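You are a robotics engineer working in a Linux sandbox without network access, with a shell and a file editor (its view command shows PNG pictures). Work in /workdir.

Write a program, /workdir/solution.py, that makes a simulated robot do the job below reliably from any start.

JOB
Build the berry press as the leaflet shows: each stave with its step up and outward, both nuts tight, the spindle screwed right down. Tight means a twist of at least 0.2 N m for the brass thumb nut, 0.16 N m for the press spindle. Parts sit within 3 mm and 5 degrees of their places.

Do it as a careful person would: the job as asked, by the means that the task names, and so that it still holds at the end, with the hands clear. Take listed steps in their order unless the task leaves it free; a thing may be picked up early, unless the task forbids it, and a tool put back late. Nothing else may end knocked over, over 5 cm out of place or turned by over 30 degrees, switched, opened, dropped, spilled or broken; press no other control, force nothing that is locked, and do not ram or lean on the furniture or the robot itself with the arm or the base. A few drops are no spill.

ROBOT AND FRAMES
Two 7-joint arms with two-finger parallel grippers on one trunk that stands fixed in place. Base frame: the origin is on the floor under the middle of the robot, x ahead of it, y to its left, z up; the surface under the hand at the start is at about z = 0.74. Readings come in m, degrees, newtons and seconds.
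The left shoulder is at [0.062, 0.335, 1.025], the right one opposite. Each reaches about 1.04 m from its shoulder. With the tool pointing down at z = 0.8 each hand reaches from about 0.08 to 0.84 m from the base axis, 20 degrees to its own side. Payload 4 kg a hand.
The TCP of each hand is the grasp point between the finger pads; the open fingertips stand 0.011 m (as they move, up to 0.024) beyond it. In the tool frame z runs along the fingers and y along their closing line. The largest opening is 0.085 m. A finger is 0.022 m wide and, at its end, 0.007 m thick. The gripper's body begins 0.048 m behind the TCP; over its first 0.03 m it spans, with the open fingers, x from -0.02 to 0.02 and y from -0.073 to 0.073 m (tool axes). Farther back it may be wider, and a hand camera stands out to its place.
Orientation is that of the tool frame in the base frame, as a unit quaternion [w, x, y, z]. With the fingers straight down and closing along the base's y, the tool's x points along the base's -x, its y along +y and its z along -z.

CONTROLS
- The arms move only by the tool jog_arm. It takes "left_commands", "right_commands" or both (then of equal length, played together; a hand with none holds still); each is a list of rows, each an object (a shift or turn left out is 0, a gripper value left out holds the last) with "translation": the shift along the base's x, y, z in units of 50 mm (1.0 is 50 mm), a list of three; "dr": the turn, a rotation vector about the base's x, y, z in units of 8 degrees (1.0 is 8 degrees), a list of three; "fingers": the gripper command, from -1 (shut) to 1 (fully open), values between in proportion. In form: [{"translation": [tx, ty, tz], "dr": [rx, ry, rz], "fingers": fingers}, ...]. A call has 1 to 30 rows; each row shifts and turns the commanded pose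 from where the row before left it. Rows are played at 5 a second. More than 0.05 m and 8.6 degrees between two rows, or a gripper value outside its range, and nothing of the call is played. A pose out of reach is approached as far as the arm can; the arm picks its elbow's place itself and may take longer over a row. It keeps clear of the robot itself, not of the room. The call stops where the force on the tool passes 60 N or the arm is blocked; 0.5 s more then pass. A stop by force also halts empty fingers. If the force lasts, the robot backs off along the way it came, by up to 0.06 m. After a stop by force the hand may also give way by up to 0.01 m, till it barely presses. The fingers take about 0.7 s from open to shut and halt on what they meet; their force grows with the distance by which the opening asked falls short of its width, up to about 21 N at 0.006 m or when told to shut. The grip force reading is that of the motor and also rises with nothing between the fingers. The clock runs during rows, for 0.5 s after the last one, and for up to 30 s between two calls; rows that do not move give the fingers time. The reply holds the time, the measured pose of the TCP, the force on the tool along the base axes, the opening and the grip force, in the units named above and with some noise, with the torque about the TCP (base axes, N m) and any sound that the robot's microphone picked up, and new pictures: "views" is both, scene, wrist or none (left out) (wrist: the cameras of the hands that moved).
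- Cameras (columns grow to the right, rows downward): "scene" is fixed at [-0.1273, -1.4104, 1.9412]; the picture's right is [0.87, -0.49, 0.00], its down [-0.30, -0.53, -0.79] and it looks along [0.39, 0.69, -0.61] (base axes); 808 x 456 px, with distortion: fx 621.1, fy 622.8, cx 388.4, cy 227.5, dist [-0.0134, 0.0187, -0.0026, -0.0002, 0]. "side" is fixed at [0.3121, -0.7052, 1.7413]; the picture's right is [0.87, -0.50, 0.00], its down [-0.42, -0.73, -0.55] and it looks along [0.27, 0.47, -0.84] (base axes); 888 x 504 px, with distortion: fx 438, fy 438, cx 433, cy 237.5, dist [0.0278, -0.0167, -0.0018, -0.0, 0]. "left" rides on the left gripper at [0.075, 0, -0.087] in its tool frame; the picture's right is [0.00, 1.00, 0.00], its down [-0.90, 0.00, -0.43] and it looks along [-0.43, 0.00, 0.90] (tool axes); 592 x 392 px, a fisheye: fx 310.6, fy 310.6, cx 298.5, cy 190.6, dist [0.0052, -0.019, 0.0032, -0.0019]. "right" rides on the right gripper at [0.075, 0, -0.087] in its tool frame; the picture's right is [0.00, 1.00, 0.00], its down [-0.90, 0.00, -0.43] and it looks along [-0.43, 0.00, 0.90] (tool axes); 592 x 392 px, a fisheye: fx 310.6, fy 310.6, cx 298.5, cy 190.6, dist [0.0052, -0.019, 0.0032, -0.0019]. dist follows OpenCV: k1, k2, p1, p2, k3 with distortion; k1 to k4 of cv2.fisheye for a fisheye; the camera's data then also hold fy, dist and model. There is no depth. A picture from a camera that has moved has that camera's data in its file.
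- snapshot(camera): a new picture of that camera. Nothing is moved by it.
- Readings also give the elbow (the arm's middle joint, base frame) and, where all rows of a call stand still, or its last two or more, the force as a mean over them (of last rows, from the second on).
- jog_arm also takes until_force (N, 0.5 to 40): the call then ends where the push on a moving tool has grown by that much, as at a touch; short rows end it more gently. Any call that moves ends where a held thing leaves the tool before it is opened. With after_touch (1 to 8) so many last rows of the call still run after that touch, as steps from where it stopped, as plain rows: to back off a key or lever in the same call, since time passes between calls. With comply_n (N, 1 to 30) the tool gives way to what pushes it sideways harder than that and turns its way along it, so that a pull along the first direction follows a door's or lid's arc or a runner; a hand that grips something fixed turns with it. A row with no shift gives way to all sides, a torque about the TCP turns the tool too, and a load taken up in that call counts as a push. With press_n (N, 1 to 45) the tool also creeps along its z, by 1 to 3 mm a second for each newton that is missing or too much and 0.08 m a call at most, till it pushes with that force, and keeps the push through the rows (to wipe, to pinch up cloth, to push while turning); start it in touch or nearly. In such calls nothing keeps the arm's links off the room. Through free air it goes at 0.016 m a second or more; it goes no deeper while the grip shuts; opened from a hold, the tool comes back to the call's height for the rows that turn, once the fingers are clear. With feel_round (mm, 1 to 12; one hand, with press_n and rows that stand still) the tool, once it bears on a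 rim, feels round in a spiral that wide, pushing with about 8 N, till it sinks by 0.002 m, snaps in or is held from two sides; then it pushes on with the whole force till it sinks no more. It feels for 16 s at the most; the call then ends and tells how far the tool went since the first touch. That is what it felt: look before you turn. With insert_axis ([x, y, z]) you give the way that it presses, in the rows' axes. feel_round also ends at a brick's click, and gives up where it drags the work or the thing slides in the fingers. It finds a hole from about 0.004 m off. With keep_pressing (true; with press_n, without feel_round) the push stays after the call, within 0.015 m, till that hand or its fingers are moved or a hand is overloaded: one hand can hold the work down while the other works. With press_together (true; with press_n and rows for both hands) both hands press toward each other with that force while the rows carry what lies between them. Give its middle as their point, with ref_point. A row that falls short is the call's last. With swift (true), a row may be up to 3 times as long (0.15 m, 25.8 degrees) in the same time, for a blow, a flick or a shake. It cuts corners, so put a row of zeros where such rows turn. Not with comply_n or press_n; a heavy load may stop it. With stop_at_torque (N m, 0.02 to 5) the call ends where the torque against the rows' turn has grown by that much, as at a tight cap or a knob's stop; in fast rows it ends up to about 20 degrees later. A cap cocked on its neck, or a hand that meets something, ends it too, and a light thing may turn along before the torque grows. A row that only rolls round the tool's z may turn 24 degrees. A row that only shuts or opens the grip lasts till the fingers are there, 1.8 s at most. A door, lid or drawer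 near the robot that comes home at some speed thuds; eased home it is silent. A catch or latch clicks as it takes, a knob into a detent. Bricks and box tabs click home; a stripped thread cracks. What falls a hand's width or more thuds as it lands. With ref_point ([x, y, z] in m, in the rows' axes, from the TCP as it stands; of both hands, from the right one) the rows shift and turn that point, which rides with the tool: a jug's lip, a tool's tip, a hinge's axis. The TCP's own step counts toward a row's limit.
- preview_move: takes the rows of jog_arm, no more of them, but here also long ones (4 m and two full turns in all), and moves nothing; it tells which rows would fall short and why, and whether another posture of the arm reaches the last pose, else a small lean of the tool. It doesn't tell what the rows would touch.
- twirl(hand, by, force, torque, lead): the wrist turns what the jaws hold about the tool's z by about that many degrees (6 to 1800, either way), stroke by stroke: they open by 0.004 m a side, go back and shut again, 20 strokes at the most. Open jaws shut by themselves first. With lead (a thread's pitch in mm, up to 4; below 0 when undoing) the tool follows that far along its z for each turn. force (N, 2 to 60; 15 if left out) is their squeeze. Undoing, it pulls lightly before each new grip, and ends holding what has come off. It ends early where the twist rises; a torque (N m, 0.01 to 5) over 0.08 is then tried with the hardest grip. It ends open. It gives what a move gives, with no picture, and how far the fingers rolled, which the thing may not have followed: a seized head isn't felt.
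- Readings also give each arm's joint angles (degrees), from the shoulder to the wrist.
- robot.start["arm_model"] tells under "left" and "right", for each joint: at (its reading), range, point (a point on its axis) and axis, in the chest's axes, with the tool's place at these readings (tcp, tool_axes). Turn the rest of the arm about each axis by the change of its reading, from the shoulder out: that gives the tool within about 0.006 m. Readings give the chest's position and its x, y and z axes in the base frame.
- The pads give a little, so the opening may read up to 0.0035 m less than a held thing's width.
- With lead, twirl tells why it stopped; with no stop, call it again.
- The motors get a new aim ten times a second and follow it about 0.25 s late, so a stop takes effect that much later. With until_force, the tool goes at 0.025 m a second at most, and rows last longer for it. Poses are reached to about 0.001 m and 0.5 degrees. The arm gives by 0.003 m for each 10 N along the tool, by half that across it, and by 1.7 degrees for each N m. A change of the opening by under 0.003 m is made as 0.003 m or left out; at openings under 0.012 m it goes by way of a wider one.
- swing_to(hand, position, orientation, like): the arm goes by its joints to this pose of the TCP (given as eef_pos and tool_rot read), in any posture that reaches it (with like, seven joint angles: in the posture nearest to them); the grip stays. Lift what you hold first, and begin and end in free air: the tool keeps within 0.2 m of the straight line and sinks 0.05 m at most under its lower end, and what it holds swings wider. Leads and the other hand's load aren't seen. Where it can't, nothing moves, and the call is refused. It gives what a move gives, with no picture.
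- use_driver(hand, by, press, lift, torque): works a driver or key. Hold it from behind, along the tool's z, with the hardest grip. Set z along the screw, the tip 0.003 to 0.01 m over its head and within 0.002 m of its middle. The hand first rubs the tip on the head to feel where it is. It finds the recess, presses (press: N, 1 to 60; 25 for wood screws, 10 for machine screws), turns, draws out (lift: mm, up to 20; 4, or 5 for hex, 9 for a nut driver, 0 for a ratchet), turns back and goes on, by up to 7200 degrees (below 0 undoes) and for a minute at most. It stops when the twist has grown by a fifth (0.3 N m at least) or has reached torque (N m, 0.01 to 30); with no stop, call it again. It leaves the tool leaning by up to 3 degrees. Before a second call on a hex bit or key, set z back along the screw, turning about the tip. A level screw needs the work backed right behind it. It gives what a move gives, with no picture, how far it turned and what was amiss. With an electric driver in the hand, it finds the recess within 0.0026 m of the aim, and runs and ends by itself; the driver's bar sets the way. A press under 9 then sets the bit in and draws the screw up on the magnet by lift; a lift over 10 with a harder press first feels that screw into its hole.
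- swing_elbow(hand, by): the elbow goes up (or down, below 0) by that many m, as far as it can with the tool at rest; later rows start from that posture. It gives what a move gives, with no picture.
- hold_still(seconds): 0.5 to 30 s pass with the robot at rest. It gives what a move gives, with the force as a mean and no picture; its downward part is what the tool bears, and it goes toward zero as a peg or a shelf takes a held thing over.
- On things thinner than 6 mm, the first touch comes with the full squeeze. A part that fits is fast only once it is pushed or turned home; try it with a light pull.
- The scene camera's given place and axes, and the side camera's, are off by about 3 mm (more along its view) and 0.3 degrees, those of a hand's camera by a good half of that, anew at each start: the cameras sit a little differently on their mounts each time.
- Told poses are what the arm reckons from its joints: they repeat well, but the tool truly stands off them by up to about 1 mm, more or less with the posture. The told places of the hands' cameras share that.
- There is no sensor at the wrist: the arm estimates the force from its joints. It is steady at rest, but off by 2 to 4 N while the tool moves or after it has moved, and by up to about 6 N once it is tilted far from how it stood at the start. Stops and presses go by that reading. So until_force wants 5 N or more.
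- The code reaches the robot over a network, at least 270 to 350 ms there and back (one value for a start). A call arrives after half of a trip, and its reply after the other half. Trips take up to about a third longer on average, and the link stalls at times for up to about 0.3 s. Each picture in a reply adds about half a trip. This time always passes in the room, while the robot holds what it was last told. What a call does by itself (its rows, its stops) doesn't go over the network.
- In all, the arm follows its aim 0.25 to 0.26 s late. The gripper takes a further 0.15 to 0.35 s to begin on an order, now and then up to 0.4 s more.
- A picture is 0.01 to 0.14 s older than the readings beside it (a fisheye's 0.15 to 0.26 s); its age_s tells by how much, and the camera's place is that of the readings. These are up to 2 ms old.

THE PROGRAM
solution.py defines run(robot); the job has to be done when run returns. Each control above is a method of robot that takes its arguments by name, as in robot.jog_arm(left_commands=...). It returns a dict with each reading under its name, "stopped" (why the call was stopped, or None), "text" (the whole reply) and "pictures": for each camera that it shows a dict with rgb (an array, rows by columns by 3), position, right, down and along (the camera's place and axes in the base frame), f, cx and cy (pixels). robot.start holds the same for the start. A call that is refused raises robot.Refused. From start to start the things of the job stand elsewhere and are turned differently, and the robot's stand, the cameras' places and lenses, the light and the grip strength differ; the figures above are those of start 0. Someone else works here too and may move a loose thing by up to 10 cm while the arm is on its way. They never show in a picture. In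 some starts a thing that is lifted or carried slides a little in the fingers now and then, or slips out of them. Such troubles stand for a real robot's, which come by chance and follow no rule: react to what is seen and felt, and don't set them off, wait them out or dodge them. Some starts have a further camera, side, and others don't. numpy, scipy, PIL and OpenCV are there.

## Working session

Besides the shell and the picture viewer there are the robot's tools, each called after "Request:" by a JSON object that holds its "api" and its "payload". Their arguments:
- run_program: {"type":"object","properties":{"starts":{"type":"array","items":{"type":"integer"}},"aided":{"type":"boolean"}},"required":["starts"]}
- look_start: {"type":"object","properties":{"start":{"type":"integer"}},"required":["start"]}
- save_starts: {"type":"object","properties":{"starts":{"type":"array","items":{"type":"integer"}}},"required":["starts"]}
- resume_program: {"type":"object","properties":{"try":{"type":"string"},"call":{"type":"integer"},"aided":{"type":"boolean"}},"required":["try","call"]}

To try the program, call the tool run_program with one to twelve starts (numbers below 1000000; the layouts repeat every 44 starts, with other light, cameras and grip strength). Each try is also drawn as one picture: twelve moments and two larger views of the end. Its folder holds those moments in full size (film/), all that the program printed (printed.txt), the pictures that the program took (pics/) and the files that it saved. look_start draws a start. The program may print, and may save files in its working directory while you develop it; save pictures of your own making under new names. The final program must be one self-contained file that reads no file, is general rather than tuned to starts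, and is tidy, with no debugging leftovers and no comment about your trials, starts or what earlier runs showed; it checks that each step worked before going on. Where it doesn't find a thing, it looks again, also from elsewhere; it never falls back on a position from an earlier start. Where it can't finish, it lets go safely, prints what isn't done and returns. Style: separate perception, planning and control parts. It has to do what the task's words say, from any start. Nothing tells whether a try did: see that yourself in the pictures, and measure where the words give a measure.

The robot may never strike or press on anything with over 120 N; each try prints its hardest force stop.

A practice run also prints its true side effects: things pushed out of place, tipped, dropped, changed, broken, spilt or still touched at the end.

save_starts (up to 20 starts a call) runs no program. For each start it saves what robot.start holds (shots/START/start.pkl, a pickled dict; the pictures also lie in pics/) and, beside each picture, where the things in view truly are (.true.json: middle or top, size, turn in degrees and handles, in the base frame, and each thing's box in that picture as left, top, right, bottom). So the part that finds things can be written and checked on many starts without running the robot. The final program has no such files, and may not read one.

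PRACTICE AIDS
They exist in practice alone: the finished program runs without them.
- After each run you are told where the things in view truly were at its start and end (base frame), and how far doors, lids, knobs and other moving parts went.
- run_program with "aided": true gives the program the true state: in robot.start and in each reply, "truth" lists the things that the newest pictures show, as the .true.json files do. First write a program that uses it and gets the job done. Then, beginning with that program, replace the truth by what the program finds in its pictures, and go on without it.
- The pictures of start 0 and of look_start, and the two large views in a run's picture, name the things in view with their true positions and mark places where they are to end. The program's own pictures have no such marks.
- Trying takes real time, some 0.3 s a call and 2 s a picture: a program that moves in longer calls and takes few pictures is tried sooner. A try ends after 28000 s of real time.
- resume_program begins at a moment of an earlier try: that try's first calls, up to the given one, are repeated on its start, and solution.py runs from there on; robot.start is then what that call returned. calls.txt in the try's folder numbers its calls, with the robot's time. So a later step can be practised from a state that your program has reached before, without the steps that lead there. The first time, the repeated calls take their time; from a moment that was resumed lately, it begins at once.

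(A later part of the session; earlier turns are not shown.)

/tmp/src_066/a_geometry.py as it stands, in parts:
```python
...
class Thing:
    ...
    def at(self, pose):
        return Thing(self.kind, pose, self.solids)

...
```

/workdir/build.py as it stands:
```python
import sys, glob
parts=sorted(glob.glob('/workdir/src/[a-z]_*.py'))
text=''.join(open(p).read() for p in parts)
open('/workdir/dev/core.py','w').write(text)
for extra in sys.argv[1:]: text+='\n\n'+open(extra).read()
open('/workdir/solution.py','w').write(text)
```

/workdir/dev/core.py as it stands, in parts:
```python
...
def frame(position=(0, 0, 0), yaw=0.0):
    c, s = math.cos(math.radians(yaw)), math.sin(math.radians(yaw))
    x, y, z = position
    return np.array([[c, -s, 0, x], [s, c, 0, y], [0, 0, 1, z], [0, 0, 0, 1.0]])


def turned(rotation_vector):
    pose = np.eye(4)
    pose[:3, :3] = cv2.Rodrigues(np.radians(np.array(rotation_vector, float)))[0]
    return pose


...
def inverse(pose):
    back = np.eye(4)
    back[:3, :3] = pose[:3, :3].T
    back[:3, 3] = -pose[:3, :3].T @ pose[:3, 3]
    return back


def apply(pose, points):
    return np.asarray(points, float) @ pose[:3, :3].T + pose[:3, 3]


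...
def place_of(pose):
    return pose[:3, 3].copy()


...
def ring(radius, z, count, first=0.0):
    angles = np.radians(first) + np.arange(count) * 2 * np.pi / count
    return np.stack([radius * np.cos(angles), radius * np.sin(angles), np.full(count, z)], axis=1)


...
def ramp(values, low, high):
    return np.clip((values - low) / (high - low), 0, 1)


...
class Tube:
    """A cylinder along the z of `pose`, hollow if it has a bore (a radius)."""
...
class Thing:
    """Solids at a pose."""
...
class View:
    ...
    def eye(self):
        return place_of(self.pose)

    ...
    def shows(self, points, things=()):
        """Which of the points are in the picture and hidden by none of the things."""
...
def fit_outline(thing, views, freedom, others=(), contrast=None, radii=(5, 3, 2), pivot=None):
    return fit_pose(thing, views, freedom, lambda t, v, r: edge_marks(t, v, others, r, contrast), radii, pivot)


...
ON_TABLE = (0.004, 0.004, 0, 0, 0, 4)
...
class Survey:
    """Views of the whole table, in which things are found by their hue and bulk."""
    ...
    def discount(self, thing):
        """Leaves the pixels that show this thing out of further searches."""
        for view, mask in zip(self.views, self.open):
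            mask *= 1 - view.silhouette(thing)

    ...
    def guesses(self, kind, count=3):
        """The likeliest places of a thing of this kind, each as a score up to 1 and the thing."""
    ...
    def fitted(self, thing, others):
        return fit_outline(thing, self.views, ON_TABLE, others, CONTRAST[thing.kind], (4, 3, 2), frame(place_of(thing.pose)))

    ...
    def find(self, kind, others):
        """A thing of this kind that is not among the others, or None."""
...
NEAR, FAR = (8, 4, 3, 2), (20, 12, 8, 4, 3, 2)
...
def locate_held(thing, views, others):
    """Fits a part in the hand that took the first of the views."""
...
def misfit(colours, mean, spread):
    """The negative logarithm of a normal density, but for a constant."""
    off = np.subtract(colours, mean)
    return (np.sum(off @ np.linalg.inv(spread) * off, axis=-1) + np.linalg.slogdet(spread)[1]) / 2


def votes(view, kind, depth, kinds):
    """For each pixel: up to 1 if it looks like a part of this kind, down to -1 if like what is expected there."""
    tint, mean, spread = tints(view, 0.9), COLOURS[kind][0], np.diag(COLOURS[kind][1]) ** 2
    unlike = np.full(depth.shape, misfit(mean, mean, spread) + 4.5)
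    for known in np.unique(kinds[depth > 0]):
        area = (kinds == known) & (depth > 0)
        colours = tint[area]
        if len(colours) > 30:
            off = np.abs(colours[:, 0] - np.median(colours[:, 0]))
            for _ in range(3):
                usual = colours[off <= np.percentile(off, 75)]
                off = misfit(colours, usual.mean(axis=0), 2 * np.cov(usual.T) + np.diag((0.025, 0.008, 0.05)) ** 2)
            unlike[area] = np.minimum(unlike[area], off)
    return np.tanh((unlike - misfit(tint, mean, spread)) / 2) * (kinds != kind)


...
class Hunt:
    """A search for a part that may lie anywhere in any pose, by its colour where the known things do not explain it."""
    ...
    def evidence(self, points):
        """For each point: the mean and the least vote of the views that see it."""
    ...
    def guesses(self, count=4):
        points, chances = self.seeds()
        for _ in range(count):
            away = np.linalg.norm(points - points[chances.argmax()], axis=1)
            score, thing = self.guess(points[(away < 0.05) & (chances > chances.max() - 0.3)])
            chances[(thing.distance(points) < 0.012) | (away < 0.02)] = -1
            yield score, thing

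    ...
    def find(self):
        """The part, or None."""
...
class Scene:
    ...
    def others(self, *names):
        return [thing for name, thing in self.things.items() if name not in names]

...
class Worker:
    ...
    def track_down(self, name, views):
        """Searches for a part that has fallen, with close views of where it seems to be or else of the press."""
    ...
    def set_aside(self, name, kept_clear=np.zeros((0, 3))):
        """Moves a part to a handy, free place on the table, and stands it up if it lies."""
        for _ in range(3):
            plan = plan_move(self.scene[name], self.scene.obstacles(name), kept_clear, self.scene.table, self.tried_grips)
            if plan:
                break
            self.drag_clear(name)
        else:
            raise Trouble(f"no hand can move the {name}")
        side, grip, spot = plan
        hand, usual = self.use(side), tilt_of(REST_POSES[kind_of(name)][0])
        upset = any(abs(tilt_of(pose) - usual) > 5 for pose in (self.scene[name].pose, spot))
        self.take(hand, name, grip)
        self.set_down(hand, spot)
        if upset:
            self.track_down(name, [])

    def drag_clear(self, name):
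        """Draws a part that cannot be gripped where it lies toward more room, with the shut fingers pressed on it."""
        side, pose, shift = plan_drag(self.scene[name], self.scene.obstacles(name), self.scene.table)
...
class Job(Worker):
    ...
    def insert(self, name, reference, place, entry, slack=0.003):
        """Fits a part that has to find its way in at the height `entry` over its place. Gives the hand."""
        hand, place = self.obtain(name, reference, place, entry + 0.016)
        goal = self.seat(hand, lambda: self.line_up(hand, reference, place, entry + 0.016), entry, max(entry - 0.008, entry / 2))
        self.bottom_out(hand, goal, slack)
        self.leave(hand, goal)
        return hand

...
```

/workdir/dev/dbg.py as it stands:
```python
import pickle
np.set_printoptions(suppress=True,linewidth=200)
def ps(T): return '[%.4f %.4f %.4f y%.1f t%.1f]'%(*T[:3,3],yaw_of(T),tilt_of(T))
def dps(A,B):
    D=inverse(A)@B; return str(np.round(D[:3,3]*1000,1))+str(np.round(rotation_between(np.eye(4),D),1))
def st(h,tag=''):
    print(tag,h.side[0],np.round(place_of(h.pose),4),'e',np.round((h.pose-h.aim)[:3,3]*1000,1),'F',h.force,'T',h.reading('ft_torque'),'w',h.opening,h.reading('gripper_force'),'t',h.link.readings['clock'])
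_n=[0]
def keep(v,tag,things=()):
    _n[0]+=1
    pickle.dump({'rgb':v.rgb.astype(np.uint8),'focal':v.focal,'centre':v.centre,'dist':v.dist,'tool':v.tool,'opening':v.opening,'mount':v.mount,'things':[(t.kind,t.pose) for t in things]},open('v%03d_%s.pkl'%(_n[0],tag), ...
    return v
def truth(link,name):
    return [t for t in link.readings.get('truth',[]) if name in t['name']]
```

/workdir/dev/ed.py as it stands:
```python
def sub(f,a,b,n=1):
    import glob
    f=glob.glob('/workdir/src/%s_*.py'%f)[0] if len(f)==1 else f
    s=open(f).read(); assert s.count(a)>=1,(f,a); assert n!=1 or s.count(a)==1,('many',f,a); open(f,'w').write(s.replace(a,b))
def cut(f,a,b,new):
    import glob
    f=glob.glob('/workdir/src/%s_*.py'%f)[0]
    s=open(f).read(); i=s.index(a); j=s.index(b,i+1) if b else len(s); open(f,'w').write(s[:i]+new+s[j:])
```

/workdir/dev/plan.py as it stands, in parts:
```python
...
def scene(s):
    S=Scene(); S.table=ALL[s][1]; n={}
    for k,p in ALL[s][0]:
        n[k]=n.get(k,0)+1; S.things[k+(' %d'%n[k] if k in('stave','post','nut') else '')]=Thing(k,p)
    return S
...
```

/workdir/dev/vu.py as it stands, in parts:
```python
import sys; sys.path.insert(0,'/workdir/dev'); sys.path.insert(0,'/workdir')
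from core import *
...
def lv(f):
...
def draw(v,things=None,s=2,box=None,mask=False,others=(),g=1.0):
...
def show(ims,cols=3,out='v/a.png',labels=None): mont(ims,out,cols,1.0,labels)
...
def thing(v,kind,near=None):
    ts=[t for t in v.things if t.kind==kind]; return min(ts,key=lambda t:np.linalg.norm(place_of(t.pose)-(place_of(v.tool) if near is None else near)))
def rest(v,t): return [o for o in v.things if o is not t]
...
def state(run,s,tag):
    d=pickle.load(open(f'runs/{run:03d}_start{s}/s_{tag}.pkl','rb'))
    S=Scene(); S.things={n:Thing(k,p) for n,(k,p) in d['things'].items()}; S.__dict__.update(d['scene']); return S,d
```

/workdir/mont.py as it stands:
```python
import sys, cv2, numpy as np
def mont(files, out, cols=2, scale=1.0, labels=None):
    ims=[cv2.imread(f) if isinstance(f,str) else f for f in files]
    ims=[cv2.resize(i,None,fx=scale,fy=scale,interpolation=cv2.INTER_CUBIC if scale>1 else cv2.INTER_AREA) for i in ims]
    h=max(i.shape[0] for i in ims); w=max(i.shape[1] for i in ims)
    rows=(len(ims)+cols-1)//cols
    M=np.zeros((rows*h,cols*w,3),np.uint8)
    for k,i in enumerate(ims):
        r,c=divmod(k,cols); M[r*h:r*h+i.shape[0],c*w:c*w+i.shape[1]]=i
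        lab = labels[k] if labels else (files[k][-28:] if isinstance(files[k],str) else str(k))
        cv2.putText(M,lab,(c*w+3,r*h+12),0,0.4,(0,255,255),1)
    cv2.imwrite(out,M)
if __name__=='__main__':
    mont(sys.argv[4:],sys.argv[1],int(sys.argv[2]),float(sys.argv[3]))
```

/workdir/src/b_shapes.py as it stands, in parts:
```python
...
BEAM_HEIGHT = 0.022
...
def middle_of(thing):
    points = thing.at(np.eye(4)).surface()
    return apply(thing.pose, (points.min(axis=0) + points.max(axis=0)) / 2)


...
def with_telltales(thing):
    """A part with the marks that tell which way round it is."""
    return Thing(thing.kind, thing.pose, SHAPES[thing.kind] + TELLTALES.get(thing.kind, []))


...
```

```bash
cd /workdir; sed -n 1,110p src/a_geometry.py; cat > /tmp/e1.py <<'E'
from vu import *
def ne(T): return np.abs(T[:3,:3].T@T[:3,:3]-np.eye(3)).max()
v=at(66,858,51); print('beam',ne(thing(v,'beam').pose))
for s in (44,47,48,51,53):
    for tag in ('13','17','19','21','24'):
        S,d=state(66,s,tag); print(s,tag,' '.join('%s %.0e'%(n,ne(S[n].pose)) for n in ('base','pan','stave 1','beam')),'%.0e'%ne(d['hands']['left']['aim']))
E
cd dev; PYTHONPATH=$PYTHONPATH:. python3 /tmp/e1.py
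```

```text
"""Builds the berry press shown on the leaflet.

The file has five parts: geometry (frames, solids, the parts' shapes), perception,
planning, control, and the job's steps. Lengths are in m, angles in degrees, and
poses are 4 x 4 matrices in the base frame.
"""
import contextlib
import copy
import functools
import itertools
import math

import cv2
import numpy as np
from scipy.optimize import least_squares
from scipy.spatial import cKDTree
from scipy.spatial.transform import Rotation

# =====================================================================================
# Geometry
# =====================================================================================

UP = np.array([0.0, 0.0, 1.0])


class Trouble(Exception):
    """A step did not work out."""


class NoWay(Trouble):
    """No plan was found, so nothing has moved."""


def frame(position=(0, 0, 0), yaw=0.0):
    c, s = math.cos(math.radians(yaw)), math.sin(math.radians(yaw))
    x, y, z = position
    return np.array([[c, -s, 0, x], [s, c, 0, y], [0, 0, 1, z], [0, 0, 0, 1.0]])


def turned(rotation_vector):
    pose = np.eye(4)
    pose[:3, :3] = cv2.Rodrigues(np.radians(np.array(rotation_vector, float)))[0]
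    return pose


def shifted(pose, by):
    return frame(by) @ pose


def raised(pose, by):
    return shifted(pose, (0, 0, by))


def inverse(pose):
    back = np.eye(4)
    back[:3, :3] = pose[:3, :3].T
    back[:3, 3] = -pose[:3, :3].T @ pose[:3, 3]
    return back


def apply(pose, points):
    return np.asarray(points, float) @ pose[:3, :3].T + pose[:3, 3]


def backed(pose, by):
    """The tool drawn back along its own axis."""
    return pose @ frame((0, 0, -by))


def place_of(pose):
    return pose[:3, 3].copy()


def yaw_of(pose):
    return math.degrees(math.atan2(pose[1, 0], pose[0, 0]))


def tilt_of(pose):
    return math.degrees(math.acos(np.clip(pose[2, 2], -1, 1)))


def rotation_between(start, end):
    return Rotation.from_matrix(end[:3, :3] @ start[:3, :3].T).as_rotvec(degrees=True)


def gap(a, b):
    """Level distance between two poses."""
    return math.hypot(a[0, 3] - b[0, 3], a[1, 3] - b[1, 3])


def wrap(angle, period=360.0):
    return (angle + period / 2) % period - period / 2


def heading(yaw):
    return np.array([math.cos(math.radians(yaw)), math.sin(math.radians(yaw)), 0.0])


def bearing(vector):
    return math.degrees(math.atan2(vector[1], vector[0]))


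def unit(vectors):
    return vectors / np.maximum(np.linalg.norm(vectors, axis=-1, keepdims=True), 1e-12)


def ring(radius, z, count, first=0.0):
    angles = np.radians(first) + np.arange(count) * 2 * np.pi / count
    return np.stack([radius * np.cos(angles), radius * np.sin(angles), np.full(count, z)], axis=1)

beam 0.001088627094937955
44 13 base 4e-13 pan 6e-12 stave 1 6e-12 beam 7e-18 1e-17
44 17 base 9e-12 pan 2e-10 stave 1 2e-10 beam 7e-18 9e-16
44 19 base 7e-10 pan 8e-10 stave 1 8e-10 beam 7e-10 1e-17
44 21 base 3e-09 pan 4e-09 stave 1 4e-09 beam 3e-09 1e-17
44 24 base 3e-09 pan 4e-09 stave 1 4e-09 beam 2e-08 9e-16
47 13 base 3e-13 pan 1e-11 stave 1 1e-11 beam 0e+00 2e-15
47 17 base 6e-12 pan 9e-11 stave 1 9e-11 beam 0e+00 3e-15
47 19 base 2e-10 pan 7e-11 stave 1 7e-11 beam 2e-10 4e-15
47 21 base 8e-10 pan 7e-10 stave 1 7e-10 beam 8e-10 4e-15
47 24 base 8e-10 pan 7e-10 stave 1 7e-10 beam 4e-09 1e-15
48 13 base 6e-11 pan 1e-11 stave 1 1e-11 beam 0e+00 1e-17
48 17 base 2e-09 pan 2e-09 stave 1 2e-09 beam 0e+00 3e-15
48 19 base 1e-06 pan 1e-06 stave 1 1e-06 beam 1e-06 1e-17
48 21 base 5e-06 pan 5e-06 stave 1 5e-06 beam 5e-06 1e-17
48 24 base 5e-06 pan 5e-06 stave 1 5e-06 beam 2e-05 2e-15
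51 13 base 3e-12 pan 9e-12 stave 1 9e-12 beam 1e-16 1e-17
51 17 base 8e-11 pan 4e-11 stave 1 4e-11 beam 1e-16 4e-15
51 19 base 1e-08 pan 1e-08 stave 1 1e-08 beam 1e-08 1e-15
51 21 base 5e-08 pan 5e-08 stave 1 5e-08 beam 5e-08 1e-15
51 24 base 5e-08 pan 5e-08 stave 1 5e-08 beam 3e-07 2e-15
53 13 base 5e-13 pan 2e-11 stave 1 1e-11 beam 0e+00 1e-17
53 17 base 1e-11 pan 4e-10 stave 1 4e-10 beam 0e+00 2e-15
53 19 base 3e-10 pan 7e-10 stave 1 6e-10 beam 3e-10 4e-15
53 21 base 2e-09 pan 2e-09 stave 1 2e-09 beam 2e-09 4e-15
53 24 base 2e-09 pan 2e-09 stave 1 2e-09 beam 8e-09 3e-16
```

```bash
cd /workdir; cat > /tmp/ed1.py <<'E'
import sys; sys.path.insert(0,'/workdir/dev')
from ed import *
cut('a','def inverse(pose):','def apply(','''def inverse(pose):
    return np.linalg.inv(pose)


''')
E
python3 /tmp/ed1.py; python3 build.py; cat > /tmp/e1.py <<'E'
from vu import *
def ne(T): return np.abs(T[:3,:3].T@T[:3,:3]-np.eye(3)).max()
v=at(66,766,51); t=thing(v,'beam')
for k in range(40): t=t.at(locate_held(t,[v],rest(v,t)[:0]).pose)
print(ne(t.pose))
import re
def hv(s,a,b): return [lv(f) for f in sorted(glob.glob(f'runs/066_start{s}/v*.pkl'),key=lambda f:int(os.path.basename(f)[1:].split('_')[0])) if a<int(os.path.basename(f)[1:].split('_')[0])<=b]
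vs=hv(51,82,119); print(len(vs)); S,d=state(66,51,'r2')
H=Hunt(vs,'beam',S.others('beam'),S.table)
for sc,g in H.guesses(): print('%.2f'%sc,ps(g.pose),np.round(middle_of(g),3))
r=H.find(); print(ps(r.pose))
P=frame((0.5811,0.5043,0.74),150.4)
for T in (P,P@frame((0,0,.022))@turned((180,0,0)),r.pose): print(ps(T),H.evidence(apply(T,ring(0.009,BEAM_HEIGHT,12)))[0].mean())
ims=[draw(v,[with_telltales(r)],1) for v in vs[-3:]]
vs2=hv(51,690,704); ims+=[draw(v,[],1) for v in vs2[-3:]]
show(ims,3)
E
cd dev; PYTHONPATH=$PYTHONPATH:. python3 /tmp/e1.py
```

```text
2.886579864025407e-15
13
0.45 [0.5852 0.4997 0.7639 y150.1 t174.5] [0.586 0.5   0.753]
0.17 [0.6126 0.4837 0.7659 y146.2 t150.8] [0.616 0.488 0.756]
0.20 [0.6370 0.4645 0.7430 y-33.3 t23.2] [0.64  0.468 0.753]
-0.01 [0.6973 0.4497 0.7298 y153.6 t27.3] [0.697 0.445 0.74 ]
[0.5777 0.4950 0.7677 y150.3 t133.0]
[0.5811 0.5043 0.7400 y150.4 t0.0] -0.6451942458297267
[0.5811 0.5043 0.7620 y150.4 t180.0] 0.023808865645338618
[0.5777 0.4950 0.7677 y150.3 t133.0] -0.23188717004024617
```

View /workdir/v/a.png

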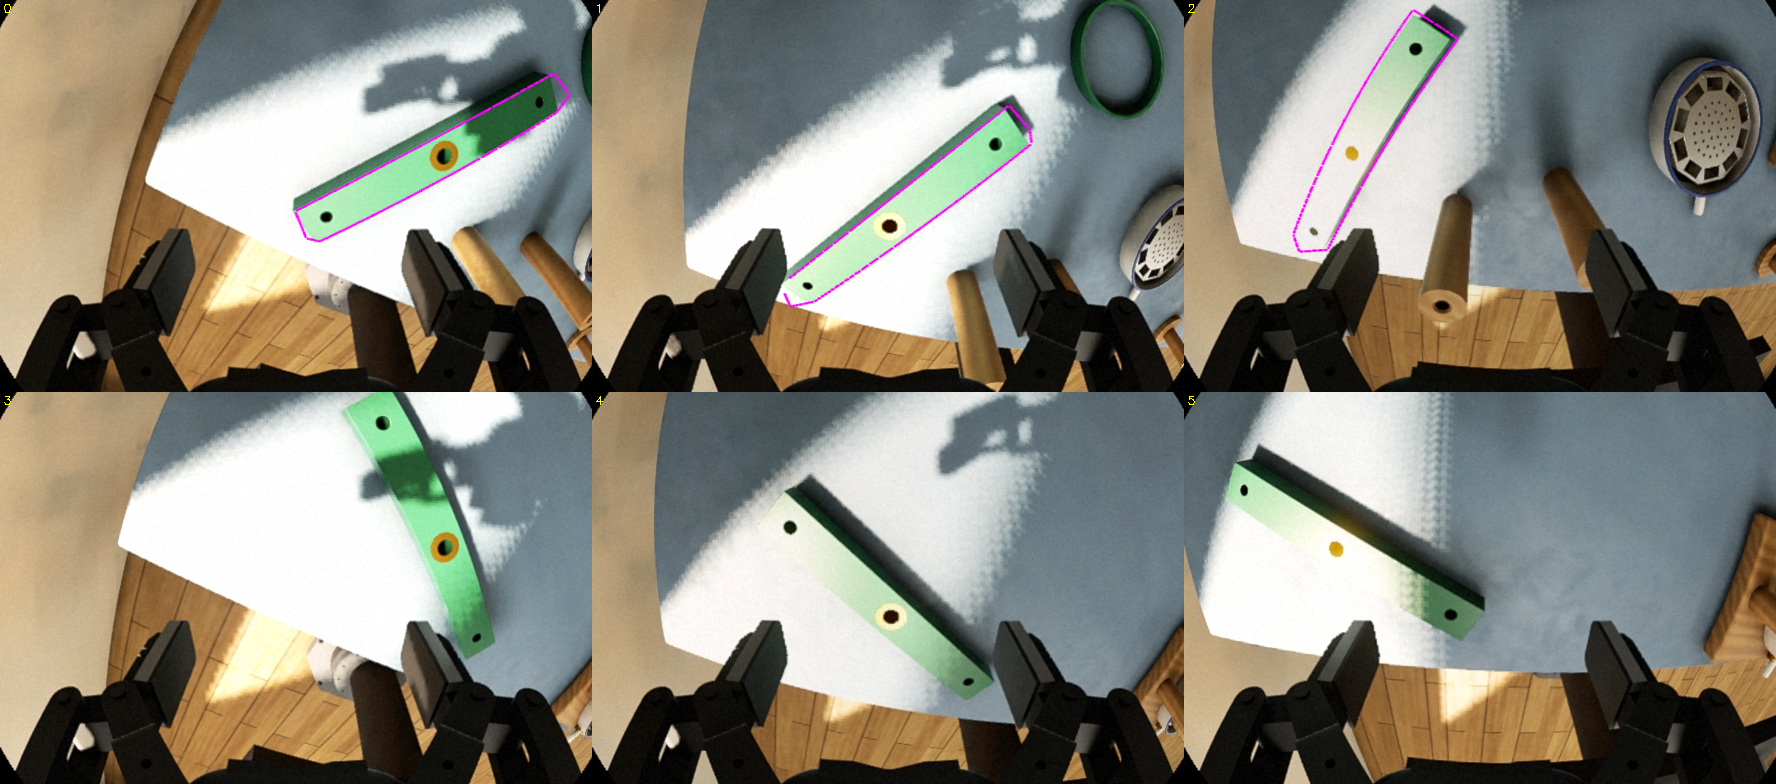

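```bash
cd /workdir; cat > /tmp/ed1.py <<'E'
import sys; sys.path.insert(0,'/workdir/dev')
from ed import *
sub('d','''    """For each pixel: up to 1 if it looks like a part of this kind, down to -1 if like what is expected there."""''',
'''    """For each pixel: up to 1 if it looks like a part of this kind, down to -1 if like what is expected there.
    Glare washes all colours out, so it counts against nothing."""''')
sub('d','''    return np.tanh((unlike - misfit(tint, mean, spread)) / 2) * (kinds != kind)''',
'''    return np.maximum(np.tanh((unlike - misfit(tint, mean, spread)) / 2), ramp(view.rgb.max(axis=2), 200, 235) - 1) * (kinds != kind)''')
sub('g','''        if upset:
            self.track_down(name, [])
''','''        if upset:
            self.track_down(name, [])
        else:
            self.scene.handled = None
''')
E
python3 /tmp/ed1.py; python3 build.py; cat > /tmp/e1.py <<'E'
from vu import *
import re
def hv(s,a,b): return [lv(f) for f in sorted(glob.glob(f'runs/066_start{s}/v*.pkl'),key=lambda f:int(os.path.basename(f)[1:].split('_')[0])) if a<int(os.path.basename(f)[1:].split('_')[0])<=b]
S,d=state(66,51,'r2')
for a,b in ((82,119),(695,704),(695,714)):
    vs=hv(51,a,b); print(len(vs)); O=[t for t in vs[-1].things if t.kind!='beam']
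    H=Hunt(vs,'beam',O,S.table)
    for sc,g in H.guesses(): print('  %.2f'%sc,ps(g.pose),np.round(middle_of(g),3))
    r=H.find(); print(r and ps(r.pose))
vs=hv(56,0,28); S,d=state(66,56,'0'); sp=S['spindle']; print(ps(sp.pose))
Su=Survey(vs)
for n,t in S.things.items():
    if n!='spindle': Su.discount(t)
for sc,g in Su.guesses('spindle'): f=Su.fitted(g,S.others('spindle')); print(sc,ps(g.pose),f.support,f.count)
show([draw(v,[],3,(middle_of(sp),45,40)) for v in vs if v.shows(middle_of(sp)[None])[0]],4)
E
cd dev; PYTHONPATH=$PYTHONPATH:. python3 /tmp/e1.py
```

```text
13
  0.53 [0.5802 0.5000 0.7450 y151.1 t18.4] [0.582 0.503 0.755]
  0.38 [0.6078 0.5004 0.7602 y150.9 t102.4] [0.603 0.491 0.758]
  0.12 [0.7030 0.4451 0.7673 y-22.7 t160.6] [0.702 0.442 0.757]
  0.48 [0.5865 0.5068 0.7473 y151.7 t43.0] [0.583 0.5   0.755]
[0.5803 0.5046 0.7620 y-29.8 t180.0]
3
  0.33 [0.5544 0.4640 0.7600 y55.9 t109.0] [0.563 0.458 0.756]
  0.30 [0.5696 0.4533 0.7560 y-123.5 t58.0] [0.562 0.458 0.762]
  0.33 [0.5624 0.4516 0.7673 y-120.6 t152.2] [0.558 0.455 0.758]
  0.34 [0.5586 0.4532 0.7642 y-119.8 t167.3] [0.557 0.455 0.753]
[0.5577 0.4653 0.7620 y60.2 t180.0]
6
  0.33 [0.5590 0.4681 0.7589 y56.0 t89.8] [0.568 0.462 0.759]
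  0.33 [0.5542 0.4512 0.7675 y-121.1 t173.4] [0.554 0.452 0.757]
  0.35 [0.5605 0.4592 0.7654 y55.8 t174.8] [0.561 0.458 0.754]
  0.34 [0.5617 0.4654 0.7460 y58.3 t10.5] [0.564 0.465 0.757]
[0.5577 0.4653 0.7620 y60.2 t180.0]
[0.4179 -0.3538 0.7460 y52.9 t86.7]
0.28415021300315857 [0.4143 -0.3546 0.7460 y50.0 t86.7] 0.9122909944265181 487
0.1968899667263031 [0.5096 -0.3497 0.7460 y140.0 t86.7] 0.6483790523690773 401
0.1904124617576599 [0.9280 -0.2820 0.7460 y0.0 t86.7] 0.40540540540540543 74
```

View /workdir/v/a.png

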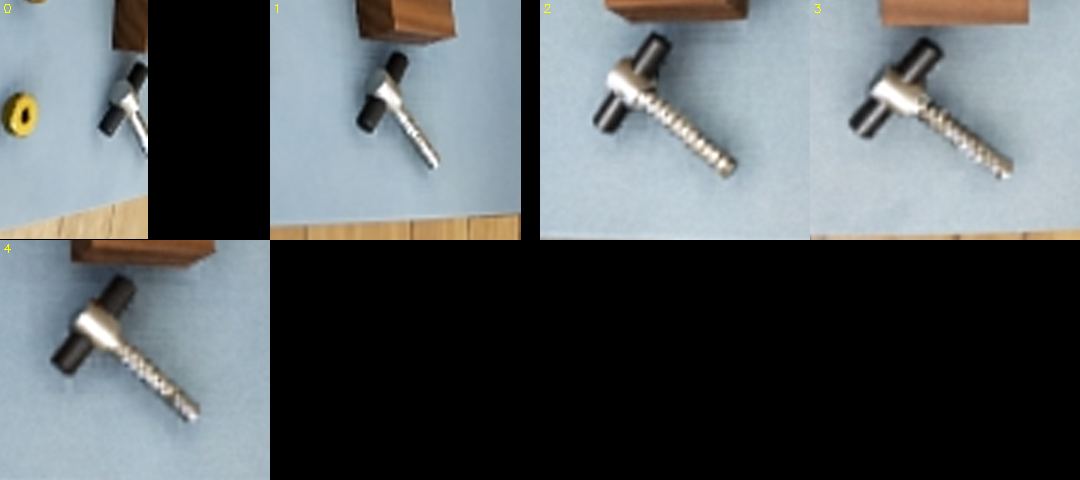

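```bash
cd /workdir; cat > /tmp/e1.py <<'E'
from vu import *
import re
def hv(d,a,b): return [lv(f) for f in sorted(glob.glob(d+'/v*.pkl'),key=lambda f:int(os.path.basename(f)[1:].split('_')[0])) if a<int(os.path.basename(f)[1:].split('_')[0])<=b]
ims=[];labels=[]
for d in sorted(glob.glob('runs/06[3-6]_start*')):
    for m in re.finditer(r'\[(\d+)\] hunt beam (3|13) \[(\S+) (\S+) (\S+) y(\S+) t(\S+)\]',open(d+'/log.txt').read()):
        n=int(m.group(1)); vs=hv(d,n-12,n)[-3:]; O=[t for t in vs[-1].things if t.kind!='beam']
        x,y,z,yaw,tilt=[float(a) for a in m.groups()[2:]]
        if tilt in (0,180): T=frame((x,y,z),yaw)@turned((tilt,0,0))
        elif abs(z-.86)<.003 and tilt==90:
            c=[frame((x,y,z),a)@turned((0,90,0)) for a in range(0,360,5)]
            T=max(c,key=lambda T:-np.linalg.norm(apply(T,(0,0,.011))-np.array([float(a) for a in re.search(r'mid \[(.*?)\]',m.string[m.end():]).group(1).split()])))
            T=fit_outline(Thing('beam',T),vs,ON_TABLE,O,None,NEAR,frame(place_of(T))).pose
        else: continue
        b=Thing('beam',T); mid=frame((0,0,.011)); out=[]
        for P in (T,T@mid@turned((180,0,0))@inverse(mid)):
            f=fit_outline(Thing('beam',P,[Tube(.012,(BEAM_HEIGHT,BEAM_HEIGHT+.0001),'brass')]),vs,(.002,.002,0,0,0,0),O+[b.at(P)],None,(4,3,2)); out.append('%.2f/%d'%(f.support,f.count))
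        print(len(ims),d[5:],n,tilt,out); ims.append(draw(vs[1],[],2,(middle_of(b),40,32)))
show(ims,8)
E
cd dev; PYTHONPATH=$PYTHONPATH:. python3 /tmp/e1.py
```

```text
0 063_start22 800 0.0 ['0.97/143', '0.00/0']
1 063_start22 850 0.0 ['1.00/143', '0.00/0']
2 063_start29 145 0.0 ['1.00/143', '0.00/0']
3 063_start29 927 0.0 ['0.95/143', '0.00/0']
4 063_start30 143 0.0 ['1.00/142', '0.00/0']
5 064_start0 104 180.0 ['0.00/0', '0.00/140']
6 064_start0 128 90.0 ['1.00/39', '0.15/59']
7 064_start0 154 0.0 ['0.99/140', '0.00/0']
8 064_start0 179 90.0 ['0.76/38', '0.17/58']
9 064_start0 195 90.0 ['0.61/36', '0.23/57']
10 064_start0 210 90.0 ['0.78/36', '0.16/57']
11 064_start0 226 90.0 ['0.57/35', '0.04/57']
12 064_start0 262 90.0 ['0.87/38', '0.31/58']
13 064_start0 278 90.0 ['0.72/36', '0.00/57']
14 064_start0 294 90.0 ['0.81/36', '0.40/57']
15 064_start0 308 90.0 ['0.69/36', '0.16/63']
16 064_start0 346 90.0 ['0.89/38', '0.26/58']
17 064_start0 361 90.0 ['0.49/37', '0.26/57']
18 064_start0 376 90.0 ['0.72/36', '0.04/57']
19 064_start0 391 90.0 ['0.86/36', '0.13/62']
20 064_start0 429 90.0 ['0.87/38', '0.24/59']
21 064_start0 443 90.0 ['0.67/36', '0.21/58']
22 064_start0 458 90.0 ['0.67/36', '0.12/57']
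23 064_start0 472 90.0 ['0.67/36', '0.11/57']
24 064_start0 509 90.0 ['0.74/38', '0.33/58']
25 064_start0 536 0.0 ['0.90/139', '0.00/0']
26 064_start11 108 90.0 ['1.00/39', '0.19/62']
27 064_start11 164 180.0 ['0.00/0', '0.12/149']
28 064_start11 191 90.0 ['0.95/61', '0.00/40']
29 064_start11 217 0.0 ['1.00/143', '0.00/0']
30 064_start11 243 90.0 ['0.21/61', '1.00/39']
31 064_start11 259 180.0 ['0.00/0', '0.32/94']
32 064_start11 283 180.0 ['0.00/0', '0.00/140']
33 064_start11 334 180.0 ['0.00/0', '0.00/148']
34 064_start11 349 180.0 ['0.00/0', '0.00/145']
35 064_start11 409 180.0 ['0.00/0', '0.00/143']
36 064_start11 425 180.0 ['0.00/0', '0.00/144']
37 064_start11 480 180.0 ['0.00/0', '0.00/143']
38 064_start11 540 180.0 ['0.00/0', '0.00/143']
39 064_start11 568 90.0 ['1.00/39', '0.07/60']
40 064_start11 592 0.0 ['1.00/143', '0.00/0']
41 064_start28 83 90.0 ['0.90/59', '0.00/38']
42 064_start28 107 180.0 ['0.00/0', '0.00/140']
43 064_start28 134 90.0 ['1.00/39', '0.00/40']
44 064_start28 162 0.0 ['0.81/140', '0.00/0']
45 064_start28 186 90.0 ['1.00/43', '0.18/39']
46 064_start28 202 90.0 ['0.95/38', '0.20/56']
47 064_start28 218 90.0 ['0.84/38', '0.14/56']
48 064_start28 234 90.0 ['0.74/38', '0.27/59']
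49 064_start28 270 90.0 ['1.00/40', '0.00/40']
50 064_start28 286 90.0 ['0.87/38', '0.25/56']
51 064_start28 301 90.0 ['0.89/38', '0.16/57']
52 064_start28 317 90.0 ['0.87/38', '0.21/57']
53 064_start28 429 90.0 ['1.00/40', '0.10/39']
54 064_start28 457 0.0 ['0.96/141', '0.00/0']
55 066_start46 603 0.0 ['1.00/143', '0.00/0']
56 066_start48 110 0.0 ['1.00/147', '0.00/0']
57 066_start51 119 180.0 ['0.00/0', '0.09/142']
58 066_start51 676 90.0 ['0.95/40', '0.20/61']
59 066_start51 751 0.0 ['0.64/143', '0.00/0']
60 066_start51 902 0.0 ['1.00/143', '0.00/0']
61 066_start54 144 0.0 ['1.00/138', '0.00/0']
62 066_start56 143 0.0 ['1.00/143', '0.00/0']
```

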